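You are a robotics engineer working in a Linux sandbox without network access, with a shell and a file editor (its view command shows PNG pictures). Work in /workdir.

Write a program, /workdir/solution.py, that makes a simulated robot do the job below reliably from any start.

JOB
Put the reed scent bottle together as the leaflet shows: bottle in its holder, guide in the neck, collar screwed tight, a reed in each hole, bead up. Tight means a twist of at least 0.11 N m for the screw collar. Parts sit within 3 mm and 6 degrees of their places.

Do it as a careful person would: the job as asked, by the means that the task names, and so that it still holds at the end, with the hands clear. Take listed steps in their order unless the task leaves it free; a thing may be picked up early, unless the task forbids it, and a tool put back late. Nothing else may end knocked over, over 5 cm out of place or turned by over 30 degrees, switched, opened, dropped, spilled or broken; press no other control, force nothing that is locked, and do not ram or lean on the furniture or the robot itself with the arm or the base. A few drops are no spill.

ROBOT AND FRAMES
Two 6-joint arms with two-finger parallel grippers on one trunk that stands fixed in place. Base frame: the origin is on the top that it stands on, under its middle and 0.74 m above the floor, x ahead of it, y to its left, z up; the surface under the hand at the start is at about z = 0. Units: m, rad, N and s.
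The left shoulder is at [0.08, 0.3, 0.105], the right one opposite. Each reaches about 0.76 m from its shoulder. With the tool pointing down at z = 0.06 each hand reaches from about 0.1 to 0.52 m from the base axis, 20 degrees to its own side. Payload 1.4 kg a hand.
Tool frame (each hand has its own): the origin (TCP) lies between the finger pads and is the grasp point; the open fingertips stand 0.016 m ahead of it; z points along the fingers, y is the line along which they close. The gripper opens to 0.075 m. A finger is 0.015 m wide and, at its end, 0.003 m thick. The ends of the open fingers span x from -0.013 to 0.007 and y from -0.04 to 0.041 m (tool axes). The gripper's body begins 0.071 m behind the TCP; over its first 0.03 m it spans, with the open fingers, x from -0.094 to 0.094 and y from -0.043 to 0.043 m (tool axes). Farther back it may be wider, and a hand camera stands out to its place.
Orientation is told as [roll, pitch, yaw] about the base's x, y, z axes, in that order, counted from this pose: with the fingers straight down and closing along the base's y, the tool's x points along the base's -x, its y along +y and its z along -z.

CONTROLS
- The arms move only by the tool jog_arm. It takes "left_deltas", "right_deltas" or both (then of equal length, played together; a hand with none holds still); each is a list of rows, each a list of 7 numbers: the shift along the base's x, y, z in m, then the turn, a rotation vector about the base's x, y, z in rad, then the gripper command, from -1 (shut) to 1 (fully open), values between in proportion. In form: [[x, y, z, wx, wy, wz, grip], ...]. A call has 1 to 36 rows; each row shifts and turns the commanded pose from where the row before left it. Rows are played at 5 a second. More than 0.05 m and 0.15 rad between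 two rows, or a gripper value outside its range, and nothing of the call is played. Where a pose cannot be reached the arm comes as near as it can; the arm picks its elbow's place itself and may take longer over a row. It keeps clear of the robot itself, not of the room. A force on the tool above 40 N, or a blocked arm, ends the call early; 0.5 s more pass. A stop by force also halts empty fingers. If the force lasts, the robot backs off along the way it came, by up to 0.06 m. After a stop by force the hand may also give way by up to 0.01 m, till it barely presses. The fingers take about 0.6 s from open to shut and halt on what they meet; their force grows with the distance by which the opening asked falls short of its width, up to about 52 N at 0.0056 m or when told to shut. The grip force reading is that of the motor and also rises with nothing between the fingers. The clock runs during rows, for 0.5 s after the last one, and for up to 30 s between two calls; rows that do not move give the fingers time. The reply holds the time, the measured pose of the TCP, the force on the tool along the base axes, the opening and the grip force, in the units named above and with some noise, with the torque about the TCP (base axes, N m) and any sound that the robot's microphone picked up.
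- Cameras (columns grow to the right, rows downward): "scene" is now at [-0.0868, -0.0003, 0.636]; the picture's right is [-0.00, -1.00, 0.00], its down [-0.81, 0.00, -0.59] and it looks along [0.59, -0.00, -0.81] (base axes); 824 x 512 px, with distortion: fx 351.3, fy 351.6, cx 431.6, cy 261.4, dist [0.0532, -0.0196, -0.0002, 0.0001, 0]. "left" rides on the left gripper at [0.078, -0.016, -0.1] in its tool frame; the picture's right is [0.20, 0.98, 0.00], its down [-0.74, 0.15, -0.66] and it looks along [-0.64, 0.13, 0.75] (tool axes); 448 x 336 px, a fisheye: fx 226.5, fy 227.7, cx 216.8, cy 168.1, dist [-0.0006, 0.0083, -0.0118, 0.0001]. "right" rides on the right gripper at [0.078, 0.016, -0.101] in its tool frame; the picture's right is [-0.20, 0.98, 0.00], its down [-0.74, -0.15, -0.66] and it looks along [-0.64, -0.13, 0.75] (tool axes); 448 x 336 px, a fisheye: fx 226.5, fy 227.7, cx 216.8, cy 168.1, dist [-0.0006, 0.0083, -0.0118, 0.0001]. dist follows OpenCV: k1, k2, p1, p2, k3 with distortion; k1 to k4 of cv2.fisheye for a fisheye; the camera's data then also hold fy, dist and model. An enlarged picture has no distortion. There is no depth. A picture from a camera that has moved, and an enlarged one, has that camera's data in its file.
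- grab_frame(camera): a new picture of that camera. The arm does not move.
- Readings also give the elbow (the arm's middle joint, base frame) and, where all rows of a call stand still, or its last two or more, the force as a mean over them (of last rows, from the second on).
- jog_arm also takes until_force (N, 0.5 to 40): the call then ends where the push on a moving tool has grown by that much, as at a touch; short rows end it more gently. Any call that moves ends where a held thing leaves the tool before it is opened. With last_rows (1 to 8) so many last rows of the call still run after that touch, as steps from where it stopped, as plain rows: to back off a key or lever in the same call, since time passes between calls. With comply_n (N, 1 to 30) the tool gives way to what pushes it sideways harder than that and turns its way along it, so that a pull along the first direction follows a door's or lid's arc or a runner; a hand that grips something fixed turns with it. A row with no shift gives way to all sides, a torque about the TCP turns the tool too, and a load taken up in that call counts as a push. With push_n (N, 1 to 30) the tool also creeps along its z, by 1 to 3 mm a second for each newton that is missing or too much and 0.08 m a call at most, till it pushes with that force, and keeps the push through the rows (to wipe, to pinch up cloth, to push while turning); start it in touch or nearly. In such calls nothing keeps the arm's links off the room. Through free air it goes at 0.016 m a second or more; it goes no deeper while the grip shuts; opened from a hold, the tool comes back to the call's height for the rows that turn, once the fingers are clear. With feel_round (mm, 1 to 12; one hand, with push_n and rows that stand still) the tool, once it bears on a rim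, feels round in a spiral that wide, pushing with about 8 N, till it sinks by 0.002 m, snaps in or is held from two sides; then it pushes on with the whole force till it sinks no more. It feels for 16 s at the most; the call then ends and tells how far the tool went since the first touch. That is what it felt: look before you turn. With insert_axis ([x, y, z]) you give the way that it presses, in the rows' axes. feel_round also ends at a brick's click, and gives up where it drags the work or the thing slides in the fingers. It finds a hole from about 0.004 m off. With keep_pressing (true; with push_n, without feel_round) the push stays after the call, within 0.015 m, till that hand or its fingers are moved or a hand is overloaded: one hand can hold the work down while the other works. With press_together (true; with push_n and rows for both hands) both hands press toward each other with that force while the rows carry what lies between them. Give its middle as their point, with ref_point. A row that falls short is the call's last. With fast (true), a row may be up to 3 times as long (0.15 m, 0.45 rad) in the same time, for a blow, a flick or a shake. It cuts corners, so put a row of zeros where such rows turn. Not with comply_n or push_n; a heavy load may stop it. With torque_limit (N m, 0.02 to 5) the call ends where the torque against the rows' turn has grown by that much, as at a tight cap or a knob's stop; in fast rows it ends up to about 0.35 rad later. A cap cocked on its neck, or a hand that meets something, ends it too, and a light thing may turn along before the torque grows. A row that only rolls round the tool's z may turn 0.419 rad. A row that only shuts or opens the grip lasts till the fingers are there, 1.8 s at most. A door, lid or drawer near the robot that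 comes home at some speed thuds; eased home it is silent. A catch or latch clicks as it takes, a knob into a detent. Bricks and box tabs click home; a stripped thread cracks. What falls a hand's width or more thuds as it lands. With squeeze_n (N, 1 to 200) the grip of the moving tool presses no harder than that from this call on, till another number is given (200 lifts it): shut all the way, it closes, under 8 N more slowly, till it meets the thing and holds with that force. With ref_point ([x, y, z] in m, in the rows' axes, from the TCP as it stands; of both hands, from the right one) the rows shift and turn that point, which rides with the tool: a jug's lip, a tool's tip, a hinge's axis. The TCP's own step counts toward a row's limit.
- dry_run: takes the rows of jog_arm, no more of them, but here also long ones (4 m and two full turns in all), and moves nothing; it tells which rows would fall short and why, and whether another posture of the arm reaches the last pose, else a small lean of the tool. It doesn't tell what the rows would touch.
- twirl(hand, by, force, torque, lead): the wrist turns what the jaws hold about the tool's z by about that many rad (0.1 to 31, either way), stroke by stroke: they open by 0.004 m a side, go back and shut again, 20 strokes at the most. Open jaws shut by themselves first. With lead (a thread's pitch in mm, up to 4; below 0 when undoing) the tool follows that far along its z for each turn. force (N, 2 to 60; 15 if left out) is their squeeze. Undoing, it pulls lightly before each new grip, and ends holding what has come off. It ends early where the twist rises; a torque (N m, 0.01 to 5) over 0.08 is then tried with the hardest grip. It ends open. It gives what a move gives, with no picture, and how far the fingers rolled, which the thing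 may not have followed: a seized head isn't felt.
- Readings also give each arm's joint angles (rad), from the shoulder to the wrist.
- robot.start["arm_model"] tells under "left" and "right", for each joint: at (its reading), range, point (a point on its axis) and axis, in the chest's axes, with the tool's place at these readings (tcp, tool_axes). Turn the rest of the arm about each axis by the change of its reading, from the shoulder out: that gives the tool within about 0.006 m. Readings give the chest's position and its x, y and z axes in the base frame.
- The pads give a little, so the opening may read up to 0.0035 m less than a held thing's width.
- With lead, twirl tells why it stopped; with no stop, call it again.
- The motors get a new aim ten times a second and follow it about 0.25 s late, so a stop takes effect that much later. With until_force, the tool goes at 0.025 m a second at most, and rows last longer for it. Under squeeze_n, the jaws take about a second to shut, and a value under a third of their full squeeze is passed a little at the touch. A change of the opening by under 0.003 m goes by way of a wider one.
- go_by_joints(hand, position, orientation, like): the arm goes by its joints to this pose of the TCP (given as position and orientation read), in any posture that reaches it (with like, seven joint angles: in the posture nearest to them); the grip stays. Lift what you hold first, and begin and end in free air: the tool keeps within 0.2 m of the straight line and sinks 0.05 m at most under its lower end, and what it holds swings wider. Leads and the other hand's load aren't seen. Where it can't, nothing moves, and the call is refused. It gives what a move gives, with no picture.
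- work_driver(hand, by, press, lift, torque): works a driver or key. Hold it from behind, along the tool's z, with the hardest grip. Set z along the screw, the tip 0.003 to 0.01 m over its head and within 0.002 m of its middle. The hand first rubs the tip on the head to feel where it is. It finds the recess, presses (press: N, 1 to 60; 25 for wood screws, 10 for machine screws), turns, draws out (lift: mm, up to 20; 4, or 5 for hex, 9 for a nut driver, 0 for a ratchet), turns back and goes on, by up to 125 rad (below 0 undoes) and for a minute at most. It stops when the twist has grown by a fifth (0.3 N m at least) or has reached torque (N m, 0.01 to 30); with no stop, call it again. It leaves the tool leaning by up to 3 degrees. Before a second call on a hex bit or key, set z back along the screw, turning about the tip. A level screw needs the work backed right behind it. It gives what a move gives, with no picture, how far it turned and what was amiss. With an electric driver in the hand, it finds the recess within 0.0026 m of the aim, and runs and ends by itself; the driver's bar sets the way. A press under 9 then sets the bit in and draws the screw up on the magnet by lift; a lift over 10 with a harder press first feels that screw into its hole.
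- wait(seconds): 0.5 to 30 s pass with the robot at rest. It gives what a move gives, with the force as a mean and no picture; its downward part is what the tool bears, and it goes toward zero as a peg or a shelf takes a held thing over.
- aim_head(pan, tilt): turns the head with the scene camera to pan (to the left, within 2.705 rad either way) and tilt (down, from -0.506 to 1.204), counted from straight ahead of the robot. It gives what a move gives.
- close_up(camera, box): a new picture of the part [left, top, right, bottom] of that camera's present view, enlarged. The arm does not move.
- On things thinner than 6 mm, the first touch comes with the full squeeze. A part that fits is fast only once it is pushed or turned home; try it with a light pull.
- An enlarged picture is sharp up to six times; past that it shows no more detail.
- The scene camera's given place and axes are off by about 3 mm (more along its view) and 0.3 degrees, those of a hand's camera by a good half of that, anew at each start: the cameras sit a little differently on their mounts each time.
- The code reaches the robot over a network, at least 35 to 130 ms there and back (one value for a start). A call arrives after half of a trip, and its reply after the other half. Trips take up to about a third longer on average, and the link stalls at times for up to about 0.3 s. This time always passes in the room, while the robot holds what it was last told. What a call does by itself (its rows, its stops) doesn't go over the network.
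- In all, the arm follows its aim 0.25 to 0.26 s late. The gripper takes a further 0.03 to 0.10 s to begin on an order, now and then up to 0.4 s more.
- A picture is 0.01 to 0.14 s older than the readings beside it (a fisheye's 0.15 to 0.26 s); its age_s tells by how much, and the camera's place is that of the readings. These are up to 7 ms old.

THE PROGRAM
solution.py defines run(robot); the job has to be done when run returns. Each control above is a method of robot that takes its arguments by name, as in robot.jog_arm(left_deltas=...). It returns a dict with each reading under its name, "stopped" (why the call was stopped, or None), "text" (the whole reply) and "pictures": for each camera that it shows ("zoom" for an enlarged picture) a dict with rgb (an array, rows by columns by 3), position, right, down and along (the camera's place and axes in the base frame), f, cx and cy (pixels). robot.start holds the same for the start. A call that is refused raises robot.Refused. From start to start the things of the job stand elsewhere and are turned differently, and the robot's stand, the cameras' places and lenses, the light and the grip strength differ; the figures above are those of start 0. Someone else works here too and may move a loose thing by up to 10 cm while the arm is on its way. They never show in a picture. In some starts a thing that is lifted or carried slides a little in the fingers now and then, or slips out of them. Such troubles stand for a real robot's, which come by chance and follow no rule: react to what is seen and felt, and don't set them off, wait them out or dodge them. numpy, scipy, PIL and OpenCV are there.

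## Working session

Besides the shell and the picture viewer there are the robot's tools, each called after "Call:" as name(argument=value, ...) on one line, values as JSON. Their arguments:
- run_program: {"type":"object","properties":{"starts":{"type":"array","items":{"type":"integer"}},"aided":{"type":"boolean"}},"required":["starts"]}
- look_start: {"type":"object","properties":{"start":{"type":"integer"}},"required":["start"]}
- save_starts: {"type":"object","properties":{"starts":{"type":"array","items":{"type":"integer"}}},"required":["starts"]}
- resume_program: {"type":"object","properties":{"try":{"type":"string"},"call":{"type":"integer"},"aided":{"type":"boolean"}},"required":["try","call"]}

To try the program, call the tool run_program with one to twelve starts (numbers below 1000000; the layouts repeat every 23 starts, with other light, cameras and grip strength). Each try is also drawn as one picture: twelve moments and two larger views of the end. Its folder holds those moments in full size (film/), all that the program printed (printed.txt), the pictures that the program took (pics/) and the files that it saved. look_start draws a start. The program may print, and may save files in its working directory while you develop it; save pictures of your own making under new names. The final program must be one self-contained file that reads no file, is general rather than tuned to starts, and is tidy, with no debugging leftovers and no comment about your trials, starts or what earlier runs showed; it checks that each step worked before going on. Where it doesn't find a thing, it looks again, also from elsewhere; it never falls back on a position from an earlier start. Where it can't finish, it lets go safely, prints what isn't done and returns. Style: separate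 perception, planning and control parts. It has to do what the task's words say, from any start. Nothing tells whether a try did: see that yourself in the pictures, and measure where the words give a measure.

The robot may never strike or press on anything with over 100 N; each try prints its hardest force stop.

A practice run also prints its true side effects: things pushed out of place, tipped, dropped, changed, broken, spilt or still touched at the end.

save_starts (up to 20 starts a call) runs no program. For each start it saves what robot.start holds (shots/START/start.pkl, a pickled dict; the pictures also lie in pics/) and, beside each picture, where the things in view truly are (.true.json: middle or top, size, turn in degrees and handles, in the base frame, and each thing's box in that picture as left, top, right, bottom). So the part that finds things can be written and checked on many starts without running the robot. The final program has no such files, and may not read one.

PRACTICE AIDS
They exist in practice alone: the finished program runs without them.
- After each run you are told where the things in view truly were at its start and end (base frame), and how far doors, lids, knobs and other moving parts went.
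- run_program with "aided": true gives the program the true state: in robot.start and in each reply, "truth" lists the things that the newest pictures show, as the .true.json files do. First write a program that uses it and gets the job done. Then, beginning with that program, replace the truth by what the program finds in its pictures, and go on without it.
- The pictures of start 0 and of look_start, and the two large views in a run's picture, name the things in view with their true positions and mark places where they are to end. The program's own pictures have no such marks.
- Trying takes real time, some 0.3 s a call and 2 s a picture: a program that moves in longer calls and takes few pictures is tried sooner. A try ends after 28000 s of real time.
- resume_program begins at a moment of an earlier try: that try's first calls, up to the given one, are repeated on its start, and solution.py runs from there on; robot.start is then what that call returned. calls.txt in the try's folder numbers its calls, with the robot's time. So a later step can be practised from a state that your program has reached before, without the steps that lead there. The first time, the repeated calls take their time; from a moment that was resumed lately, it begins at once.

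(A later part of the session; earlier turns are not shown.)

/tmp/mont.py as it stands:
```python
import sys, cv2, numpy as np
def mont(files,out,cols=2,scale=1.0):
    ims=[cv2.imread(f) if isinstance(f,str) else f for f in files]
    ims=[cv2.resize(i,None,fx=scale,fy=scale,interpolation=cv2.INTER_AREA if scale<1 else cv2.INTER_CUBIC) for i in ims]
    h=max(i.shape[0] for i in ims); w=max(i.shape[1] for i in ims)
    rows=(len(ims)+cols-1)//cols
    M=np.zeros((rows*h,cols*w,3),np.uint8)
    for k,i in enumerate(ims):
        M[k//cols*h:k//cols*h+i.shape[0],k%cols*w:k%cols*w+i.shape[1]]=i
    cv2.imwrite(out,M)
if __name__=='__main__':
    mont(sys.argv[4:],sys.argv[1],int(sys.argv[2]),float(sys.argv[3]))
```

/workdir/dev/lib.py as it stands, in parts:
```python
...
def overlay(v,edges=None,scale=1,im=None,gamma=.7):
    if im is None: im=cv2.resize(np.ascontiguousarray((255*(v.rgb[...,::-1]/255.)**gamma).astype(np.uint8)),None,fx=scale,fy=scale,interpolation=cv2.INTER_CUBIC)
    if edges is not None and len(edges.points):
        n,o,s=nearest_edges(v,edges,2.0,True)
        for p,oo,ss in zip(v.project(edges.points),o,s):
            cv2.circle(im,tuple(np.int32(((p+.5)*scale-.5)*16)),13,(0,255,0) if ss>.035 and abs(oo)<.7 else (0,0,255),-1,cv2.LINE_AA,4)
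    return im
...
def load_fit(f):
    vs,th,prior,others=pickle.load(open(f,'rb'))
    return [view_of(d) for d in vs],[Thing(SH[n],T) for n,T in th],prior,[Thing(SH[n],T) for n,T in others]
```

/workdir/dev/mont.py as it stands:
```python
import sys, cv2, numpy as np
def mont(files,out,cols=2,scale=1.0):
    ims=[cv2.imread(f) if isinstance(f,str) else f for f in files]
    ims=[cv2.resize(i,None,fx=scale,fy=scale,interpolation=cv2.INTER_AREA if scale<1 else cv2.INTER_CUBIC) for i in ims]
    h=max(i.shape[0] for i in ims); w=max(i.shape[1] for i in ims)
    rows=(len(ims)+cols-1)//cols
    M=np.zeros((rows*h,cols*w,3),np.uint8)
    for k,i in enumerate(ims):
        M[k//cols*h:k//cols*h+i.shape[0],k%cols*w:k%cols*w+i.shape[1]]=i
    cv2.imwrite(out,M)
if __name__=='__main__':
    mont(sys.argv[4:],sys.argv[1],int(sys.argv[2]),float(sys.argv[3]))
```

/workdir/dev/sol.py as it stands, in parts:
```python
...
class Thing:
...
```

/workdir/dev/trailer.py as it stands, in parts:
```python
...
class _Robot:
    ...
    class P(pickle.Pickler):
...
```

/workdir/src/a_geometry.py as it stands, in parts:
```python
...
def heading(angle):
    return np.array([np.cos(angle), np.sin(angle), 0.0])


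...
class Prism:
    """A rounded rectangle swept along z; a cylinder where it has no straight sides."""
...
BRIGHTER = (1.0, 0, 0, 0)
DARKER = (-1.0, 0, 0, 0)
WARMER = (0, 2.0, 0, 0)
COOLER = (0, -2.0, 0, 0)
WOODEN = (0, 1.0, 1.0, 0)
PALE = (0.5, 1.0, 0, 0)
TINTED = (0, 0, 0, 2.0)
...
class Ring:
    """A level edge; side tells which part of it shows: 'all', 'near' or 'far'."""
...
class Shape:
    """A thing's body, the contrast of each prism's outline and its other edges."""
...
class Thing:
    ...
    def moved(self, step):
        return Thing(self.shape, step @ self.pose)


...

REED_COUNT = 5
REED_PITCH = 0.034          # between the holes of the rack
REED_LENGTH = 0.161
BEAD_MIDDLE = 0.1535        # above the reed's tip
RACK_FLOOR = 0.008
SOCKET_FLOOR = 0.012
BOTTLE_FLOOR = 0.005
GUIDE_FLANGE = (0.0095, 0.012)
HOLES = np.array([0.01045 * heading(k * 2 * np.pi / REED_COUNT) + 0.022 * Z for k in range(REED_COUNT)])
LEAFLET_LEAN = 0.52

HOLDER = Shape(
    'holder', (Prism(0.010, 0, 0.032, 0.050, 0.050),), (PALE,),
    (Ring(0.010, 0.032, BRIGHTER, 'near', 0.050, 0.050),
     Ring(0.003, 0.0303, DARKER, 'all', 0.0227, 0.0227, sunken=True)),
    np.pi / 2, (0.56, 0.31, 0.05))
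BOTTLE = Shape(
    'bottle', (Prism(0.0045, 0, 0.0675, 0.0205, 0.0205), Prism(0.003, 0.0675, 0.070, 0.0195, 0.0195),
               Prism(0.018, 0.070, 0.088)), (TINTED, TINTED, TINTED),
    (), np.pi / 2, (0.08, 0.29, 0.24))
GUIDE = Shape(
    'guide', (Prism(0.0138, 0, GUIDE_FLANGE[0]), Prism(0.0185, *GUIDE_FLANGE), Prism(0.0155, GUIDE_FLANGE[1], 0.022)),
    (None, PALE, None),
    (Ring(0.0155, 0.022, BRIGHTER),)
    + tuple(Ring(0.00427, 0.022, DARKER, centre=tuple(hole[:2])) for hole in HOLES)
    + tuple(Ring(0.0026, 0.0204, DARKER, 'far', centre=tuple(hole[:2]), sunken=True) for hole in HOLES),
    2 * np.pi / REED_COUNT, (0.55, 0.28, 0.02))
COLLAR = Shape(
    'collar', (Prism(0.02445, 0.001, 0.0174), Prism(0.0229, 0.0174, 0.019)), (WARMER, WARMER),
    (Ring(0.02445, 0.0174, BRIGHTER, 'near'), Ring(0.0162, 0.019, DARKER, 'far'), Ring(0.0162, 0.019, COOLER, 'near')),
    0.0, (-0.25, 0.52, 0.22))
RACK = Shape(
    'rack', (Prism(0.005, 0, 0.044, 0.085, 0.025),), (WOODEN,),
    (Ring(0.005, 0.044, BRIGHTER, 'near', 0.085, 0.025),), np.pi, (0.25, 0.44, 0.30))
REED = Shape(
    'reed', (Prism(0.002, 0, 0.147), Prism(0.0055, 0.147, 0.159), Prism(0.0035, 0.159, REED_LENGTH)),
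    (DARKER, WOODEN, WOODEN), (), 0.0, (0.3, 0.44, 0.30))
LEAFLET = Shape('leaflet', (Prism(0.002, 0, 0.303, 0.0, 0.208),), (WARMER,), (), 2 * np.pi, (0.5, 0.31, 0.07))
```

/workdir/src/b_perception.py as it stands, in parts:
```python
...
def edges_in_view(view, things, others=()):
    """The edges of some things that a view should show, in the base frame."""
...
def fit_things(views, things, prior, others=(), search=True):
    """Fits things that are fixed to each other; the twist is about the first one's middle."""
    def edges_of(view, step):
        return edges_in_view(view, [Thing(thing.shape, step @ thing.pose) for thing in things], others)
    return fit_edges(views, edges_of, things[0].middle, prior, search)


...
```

View /tmp/m.png

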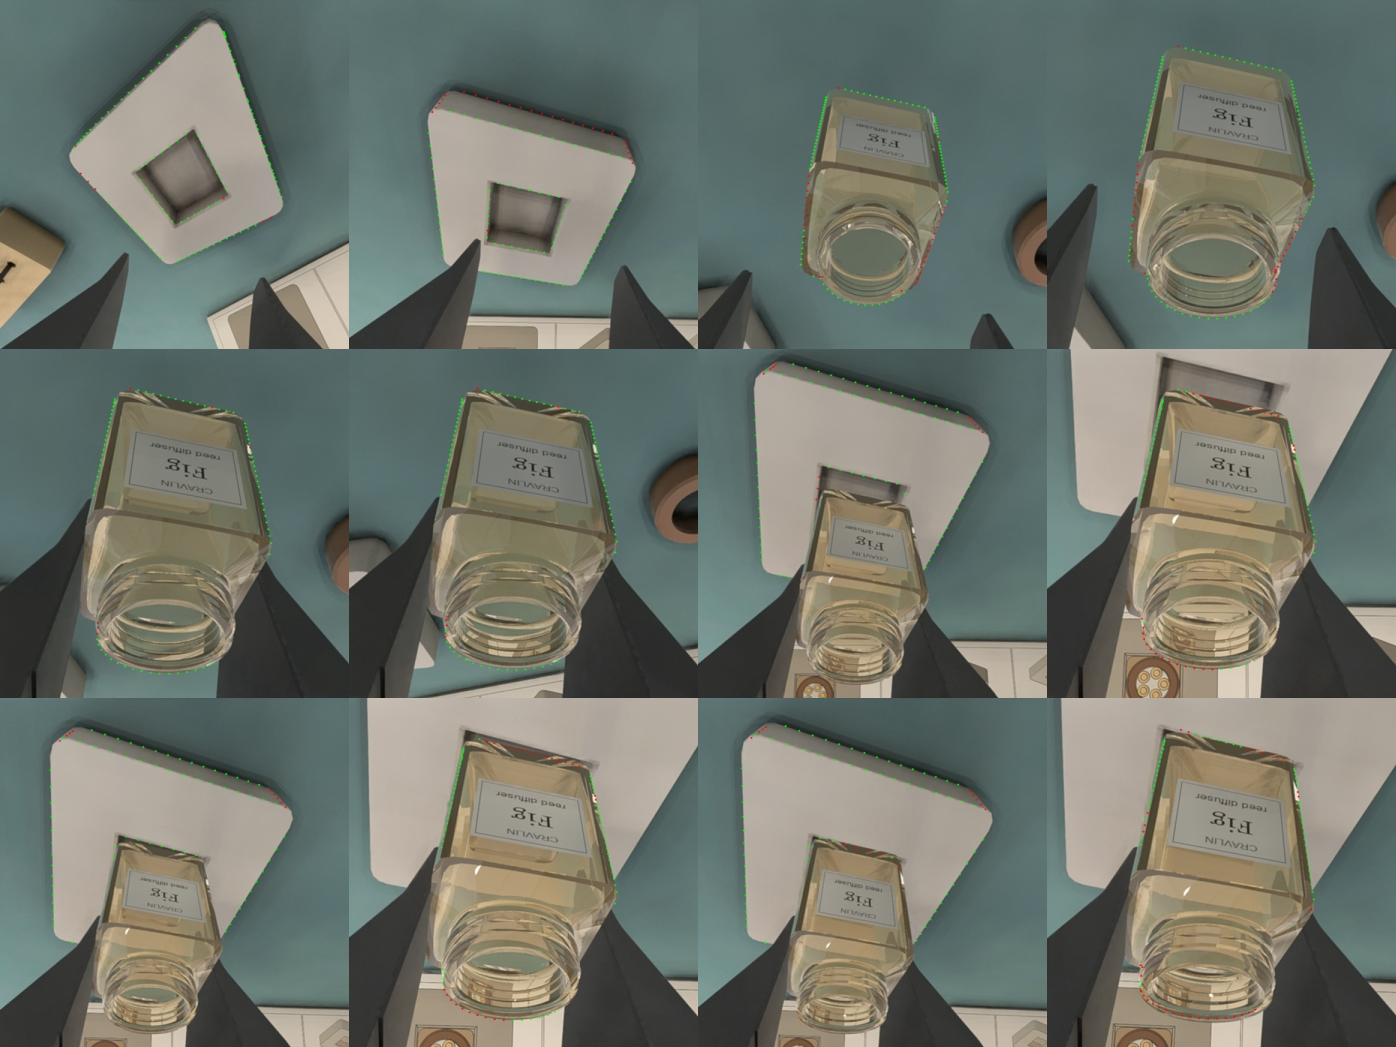

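```bash
cd /workdir && python3 - <<'E'
import re
s=open('src/a_geometry.py').read()
i=s.index("REED_COUNT = 5")
s=s[:i]+'''REED_COUNT = 5
REED_PITCH = 0.034          # between the holes of the rack
REED_LENGTH = 0.161
BEAD_MIDDLE = 0.1533        # above the reed's tip
RACK_FLOOR = 0.008
SOCKET_FLOOR = 0.012
BOTTLE_FLOOR = 0.005
GUIDE_FLANGE = (0.0095, 0.012)
HOLES = np.array([0.01045 * heading(k * 2 * np.pi / REED_COUNT) + 0.022 * Z for k in range(REED_COUNT)])
LEAFLET_LEAN = 0.52

HOLDER = Shape(
    'holder', (Prism(0.008, 0.0026, 0.032, 0.052, 0.052),), (PALE,),
    (Ring(0.008, 0.032, BRIGHTER, 'near', 0.052, 0.052),
     Ring(0.003, 0.0302, DARKER, 'all', 0.0226, 0.0226, sunken=True)),
    np.pi / 2, (0.56, 0.31, 0.05))
BOTTLE = Shape(
    'bottle', (Prism(0.005, 0.0006, 0.0678, 0.020, 0.020), Prism(0.004, 0.0678, 0.071, 0.0175, 0.0175),
               Prism(0.0187, 0.071, 0.085), Prism(0.0177, 0.085, 0.088)), (TINTED, None, TINTED, TINTED),
    (), np.pi / 2, (0.08, 0.29, 0.24))
GUIDE = Shape(
    'guide', (Prism(0.0126, 0, 0.002), Prism(0.0146, 0.002, GUIDE_FLANGE[0]), Prism(0.0185, *GUIDE_FLANGE),
              Prism(0.0155, GUIDE_FLANGE[1], 0.022)), (None, None, PALE, None),
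    (Ring(0.0155, 0.022, BRIGHTER),)
    + tuple(Ring(0.00427, 0.022, DARKER, centre=tuple(hole[:2])) for hole in HOLES)
    + tuple(Ring(0.0026, 0.0204, DARKER, 'far', centre=tuple(hole[:2]), sunken=True) for hole in HOLES),
    2 * np.pi / REED_COUNT, (0.55, 0.28, 0.02))
COLLAR = Shape(
    'collar', (Prism(0.02445, 0.001, 0.0174), Prism(0.0229, 0.0174, 0.019)), (WARMER, WARMER),
    (Ring(0.02445, 0.0174, BRIGHTER, 'near'), Ring(0.0162, 0.019, DARKER, 'far'), Ring(0.0162, 0.019, COOLER, 'near')),
    0.0, (-0.25, 0.52, 0.22))
RACK = Shape(
    'rack', (Prism(0.005, 0, 0.044, 0.085, 0.025),), (WOODEN,),
    (Ring(0.005, 0.044, BRIGHTER, 'near', 0.085, 0.025),), np.pi, (0.25, 0.44, 0.30))
REED = Shape(
    'reed', (Prism(0.0022, 0, 0.1456), Prism(0.003, 0.1456, 0.148), Prism(0.0055, 0.148, 0.1585),
             Prism(0.003, 0.1585, REED_LENGTH)), (DARKER, None, WOODEN, WOODEN), (), 0.0, (0.3, 0.44, 0.30))
LEAFLET = Shape('leaflet', (Prism(0.002, 0, 0.303, 0.0, 0.208),), (WARMER,), (), 2 * np.pi, (0.5, 0.31, 0.07))


'''
open('src/a_geometry.py','w').write(s)
E
cat > dev/t17.py <<'E'
from lib import *
np.set_printoptions(precision=1)
ims=[]
for f in sorted(glob.glob('runs/008_start0/dbg/*.pkl'))[:24]:
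    vs,th,prior,o=load_fit(f); t=time.time(); fit=fit_things(vs,th,prior,o); P=fit.moved(th[0].pose)
    print(f[20:],'q %.2f n %d'%(fit.quality,fit.found),P[:3,3]*1000,P[:2,2]*1000,'%.2fs'%(time.time()-t))
E
python3 dev/t17.py; cat dev/t8.py; cat runs/008_start0/printed.txt | head -60
```

```text
001_holder_fit_any_yaw.pkl q 1.00 n 111 [354.   16.5   0.5] [-2.9 -0.3] 0.10s
002_holder_fit_any_yaw.pkl q 1.00 n 111 [354.   16.5   0.5] [-2.9 -0.1] 0.09s
003_holder_level_head.pkl q 1.00 n 111 [353.1  16.4   1.8] [-0.5  0.4] 0.09s
004_rack_fit_any_yaw.pkl q 0.94 n 90 [ 333.9 -232.5    0. ] [1.2 0.5] 0.08s
005_rack_fit_any_yaw.pkl q 0.95 n 91 [ 333.9 -232.5    0. ] [1.1 0.6] 0.08s
006_bottle_fit_any_yaw.pkl q 0.78 n 90 [231.5 174.8  -0.1] [-1.1 -0.2] 0.11s
007_bottle_fit_any_yaw.pkl q 0.81 n 94 [231.5 174.8  -0.1] [-1.1 -0.3] 0.14s
008_guide_fit_any_yaw.pkl q 0.97 n 202 [341.6 383.1  -0.2] [0.6 1.1] 0.16s
009_guide_fit_any_yaw.pkl q 1.00 n 211 [341.6 383.1  -0.2] [0.8 1.1] 0.13s
010_collar_fit_any_yaw.pkl q 0.98 n 176 [294.9 267.   -0.1] [-0.2  0.4] 0.12s
011_holder_register.pkl q 1.00 n 111 [348.2  17.8   1.4] [11.8  4. ] 0.09s
012_holder_register.pkl q 1.00 n 108 [350.9  17.3   0.6] [ 2.3 11.5] 0.10s
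013_bottle_register.pkl q 0.85 n 92 [231.8 175.   -0.9] [15.9  3.7] 0.12s
014_bottle_register.pkl q 0.85 n 99 [231.7 175.3  -0. ] [8.1 0.4] 0.14s
015_bottle_measure_load.pkl q 0.88 n 70 [233.1 176.3   0.5] [-0.3  4.8] 0.12s
016_bottle_measure_load.pkl q 0.72 n 58 [231.9 178.1  41.4] [5.3 0.2] 0.12s
017_holder_register.pkl q 1.00 n 79 [352.4  16.8   0.4] [-5.   4.5] 0.09s
018_bottle_measure_load.pkl q 0.65 n 53 [353.   18.3  50.3] [17.8 12.7] 0.11s
019_holder_register.pkl q 1.00 n 73 [352.3  16.1   0.3] [1.  4.4] 0.10s
020_bottle_measure_load.pkl q 0.64 n 54 [351.3  16.6  34.9] [ 8.5 -1.7] 0.11s
021_holder_register.pkl q 0.93 n 71 [351.2  15.6  -1.5] [5.7 2.6] 0.10s
022_bottle_measure_load.pkl q 0.57 n 47 [350.3  17.2  26.8] [64.2  0.4] 0.11s
023_bottle_fit_any_yaw.pkl q 0.53 n 63 [348.7  16.7  30.9] [ 99.8 -23.9] 0.18s
024_bottle_fit_any_yaw.pkl q 0.55 n 66 [348.8  16.7  30.6] [100.6 -24.6] 0.18s
from lib import *
import kin
for i in STARTS:
    s=pickle.load(open(f'/workdir/shots/{i}/start.pkl','rb')); v=View(s['pictures']['scene']); th=truth_of(i); out=[]; t0=time.time()
    for h,sg in (('left',1),('right',-1)):
        m=ArmModel(sg); T=kin.read_pose(s,h); m.mount=inv(T)@View(s['pictures'][h]).pose; v.hide(m.parts(m.read_joints(T),.075))
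    for n,sh in NAMES.items():
        if n not in th: out.append(f'{sh.name} ?'); continue
        T=true_thing(th[n]); good=[];bad=[]
        for p in candidates(v,sh):
            got,f=fit_any_yaw(v,Thing(sh,upright(p)),spread(.3*sh.reach,.0005,.003,.1))
            d=np.linalg.norm(got.position-T.position); y=np.degrees(wrap(got.yaw-T.yaw,sh.period or 1e-9))
            (good if d<.015 else bad).append((f.quality,d,y))
        g=max(good,default=(0,0,0)); out.append('%s %.2f %2.0f %3.0f (%.2f)'%(sh.name[:3],g[0],g[1]*1000,g[2],max(bad,default=(0,))[0]))
    print('%2d'%i,' | '.join(out),'%.1fs'%(time.time()-t0))
[4 15s] first_survey
[7 16s]   fit 001_holder_fit_any_yaw q 0.65 n 73 [ -1.6   1.3   0.1   0.1  -1.3 130.2] sd [0.2 0.1 0.3 1.9 1.7 2.5]
[7 16s]   fit 002_holder_fit_any_yaw q 0.65 n 74 [-1.4  1.1  0.1 -0.  -0.9  7.9] sd [0.2 0.1 0.3 1.9 1.7 2.6]
[8 16s]   fit 003_holder_level_head q 0.86 n 97 [-2.1 -0.2  3.  -0.4  1.7 -6.6] sd [0.4 0.1 0.6 2.5 1.8 1.8]
[10 16s]   fit 004_rack_fit_any_yaw q 0.93 n 89 [   0.8    0.    -0.     0.1   -1.2 -129.8] sd [0.2 0.1 0.3 1.6 1.7 1.7]
[10 16s]   fit 005_rack_fit_any_yaw q 0.93 n 89 [ 0.8  0.  -0.   0.  -1.1  1. ] sd [0.2 0.1 0.3 1.6 1.7 1.6]
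[11 16s]   fit 006_bottle_fit_any_yaw q 0.66 n 75 [-1.7 -1.8 -0.1 -0.  -0.5 61.9] sd [0.2 0.1 0.3 1.6 1.7 6.4]
[11 16s]   fit 007_bottle_fit_any_yaw q 0.67 n 76 [ -1.7  -1.8  -0.1   0.   -0.5 -67.9] sd [0.2 0.1 0.3 1.6 1.7 6.4]
[12 16s]   fit 008_guide_fit_any_yaw q 0.97 n 202 [-0.6 -0.1 -0.1 -0.6  0.3 73.1] sd [0.2 0.2 0.3 1.9 1.9 5.6]
[12 16s]   fit 009_guide_fit_any_yaw q 0.98 n 208 [ -0.6  -0.1  -0.1  -0.7   0.3 -65.9] sd [0.2 0.2 0.3 1.8 1.9 5.4]
[13 16s]   fit 010_collar_fit_any_yaw q 0.95 n 170 [-0.8 -0.4  0.1 -0.1 -0.1  4. ] sd [ 0.2  0.1  0.3  1.8  1.8 99.4]
[13 16s] leaflet [502. 138.   0.] 11.5
[13 16s] holder [352.1  16.3   0. ] 89.9
[13 16s] rack [ 334.1 -232.5    0.1] 99.5
[13 16s] bottle [231.9 174.5  -0. ] 65.9
[13 16s] guide [341.5 383.1  -0.1] -5.0
[13 16s] collar [294.7 266.9   0.1] 0.2
[13 16s] head [ 0.   0.  -3.1]
bottle left 0.15 5.862893068694062 6.2821883082172665
[13 16s] calibrate left
[15 32s]   fit 011_holder_register q 0.93 n 106 [-3.6  1.8  1.5  0.9  8.8 -6.5] sd [0.1 0.1 0.3 4.4 5.2 1.7]
[17 36s]   fit 012_holder_register q 0.76 n 84 [-1.3  1.1  0.9 -9.9  2.9  2. ] sd [0.2 0.1 0.2 6.7 3.3 2.8]
[17 36s] pick left bottle  
[20 40s]   fit 013_bottle_register q 0.75 n 86 [ 1.1  0.6 -1.4 -0.  15.8 16. ] sd [0.2 0.1 0.4 3.  4.  6.6]
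[24 46s]   settle 3 calls [ 1.4  0.8  1.8 -5.3 -5.  -0.7] -> [ 0.3 -0.3  0.3  0.3 -4.2 -1.9]
[25 46s]   fit 014_bottle_register q 0.79 n 93 [-1.1  0.5  0.1 -2.4  3.  -6. ] sd [0.2 0.1 0.2 2.8 4.  6.3]
[29 52s]   settle 3 calls [ 2.4 -0.3  0.5 -1.6 -4.7 -1.1] -> [-0.5 -0.1  0.   1.5  2.6  0.9]
[30 54s]   grip width 49.8 force 23.9
[31 54s]   fit 015_bottle_measure_load q 0.92 n 76 [  0.2   0.5   0.8  -2.9   2.4 -16.3] sd [0.2 0.1 0.2 3.1 5.7 8.8]
[33 57s]   fit 016_bottle_measure_load q 0.92 n 76 [-0.1 -0.  -0.   0.6  5.8  4.2] sd [0.2 0.1 0.2 3.4 5.6 8.7]
[33 57s] put left bottle  
[35 62s]   fit 017_holder_register q 0.85 n 68 [  0.3   0.4   0.8   1.9 -11.2  -2.5] sd [0.1 0.1 0.2 6.4 3.  1.9]
[36 62s]   fit 018_bottle_measure_load q 0.65 n 54 [  0.4   0.2  -0.6   6.4 -21.6 -31. ] sd [ 0.2  0.2  0.3  3.   7.1 10.5]
[43 71s]   settle 6 calls [-0.9  1.5 -1.9  3.4  9.4 -2.8] -> [-0.1 -0.4  0.  -2.3  2.1  0.4]
[44 71s]   fit 019_holder_register q 0.88 n 67 [ 0.3 -0.2  0.7 -0.8 -5.6  0.7] sd [0.1 0.1 0.2 6.1 2.8 1.9]
[45 71s]   fit 020_bottle_measure_load q 0.68 n 58 [-0.2 -0.1  0.1 -0.1  1.1 -3.6] sd [0.2 0.2 0.2 2.8 6.8 9.2]
[53 81s]   settle 7 calls [ 0.3 -0.4  0.4 -3.8 -0.2  4.3] -> [ 0.4 -1.7  1.5 -3.6 -4.1 -0.7]
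sunk to [ 1.6 -0.2 15.7]
[55 84s]   fit 021_holder_register q 0.82 n 64 [-0.7 -0.7 -1.2  0.4 -1.2 -1.4] sd [0.1 0.1 0.2 5.7 2.6 1.9]
[56 84s]   fit 022_bottle_measure_load q 0.60 n 51 [-0.4  0.1 -0.6  6.3 81.1 -3.5] sd [ 0.2  0.2  1.   4.1  9.2 14.5]
seen at [-1.8  0.7 15.9]
[59 91s] park left
[61 97s]   fit 023_bottle_fit_any_yaw q 0.53 n 69 [  0.3  -0.9   3.6  11.8  24.7 -63.1] sd [0.8 0.1 1.  1.9 8.9 4.6]
[61 97s]   fit 024_bottle_fit_any_yaw q 0.69 n 85 [ 0.1 -1.6  3.4 18.3 43.7 29.6] sd [0.7 0.1 0.9 3.1 6.8 5.8]
[61 97s] left [ 5.4 -0.5 -0.5 -4.2  7.9 -3.5 14.1 -1.2 -0.1  0.6  0.1 -0.2  1.7 -2.4 -0.3  0.7 -4.6 -0.2  1.  -0.3  0.2 -3.4 -0.2 -0.2 -1.   0.2  0.4] friction [ 3.5 17.  16.5 17.9 13.8  9. ]
[61 97s] right [ 0.   0.   0.   0.   0.   0.   0.   0.   0.   0.   0.   0.   0.   0.   0.   0.   0.   0.   0.   0.   0.   3.1 -0.2 -1.   0.   0.   0. ] friction [ 7. 17. 19. 22. 21. 13.]
[61 97s] CHECKPOINT bottle
guide left 0.3 0.436795181955576 5.496790144819817
[61 97s] pick left guide  
[64 103s]   fit 025_guide_register q 0.00 n 0 [-0. -0. -0. -0.  0.  0.] sd [ 6.7  5.5  2.7 11.  12.5 80.6]
Traceback (most recent call last):
  File "solution.py", line 1446, in run
    try: MAIN(robot)
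         ~~~~^^^^^^^
  File "solution.py", line 1368, in MAIN
    job.fit_part(part)
    ~~~~~~~~~~~~^^^^^^
  File "solution.py", line 1343, in fit_part
    self.pick(hand, part, tilt, take_yaw)
    ~~~~~~~~~^^^^^^^^^^^^^^^^^^^^^^^^^^^^
```

```bash
cd /workdir && cat > dev/t18.py <<'E'
from lib import *
ims=[]
for f in sorted(glob.glob(sys.argv[1])):
    vs,th,prior,o=load_fit(f); fit=fit_things(vs,th,prior,o); P=fit.moved(th[0].pose)
    print(f[20:],'q %.2f n %d'%(fit.quality,fit.found),fit.twist*1000)
    ims.append(overlay(vs[0],edges_in_view(vs[0],[Thing(t.shape,fit.moved(t.pose)) for t in th],o),1.5))
mont(ims,'/tmp/m.png',3,1)
E
python3 dev/t18.py 'runs/008_start0/dbg/0[12][45680]_bottle*.pkl'
```

```text
014_bottle_register.pkl q 0.85 n 99 [-1.49  0.61  0.43 -0.03  2.27  1.49]
015_bottle_measure_load.pkl q 0.88 n 70 [ -0.17   0.69   0.84  -3.47  -7.42 -11.43]
016_bottle_measure_load.pkl q 0.72 n 58 [ -0.68   0.07  -0.11  -0.17 -11.29   2.59]
018_bottle_measure_load.pkl q 0.65 n 53 [  0.42   0.48  -0.63 -11.12   8.11 -16.51]
020_bottle_measure_load.pkl q 0.64 n 54 [ -0.44  -0.22   0.36  -1.19   7.57 -24.8 ]
024_bottle_fit_any_yaw.pkl q 0.55 n 66 [ 0.34 -1.34  2.54 25.75 40.39 38.43]
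```

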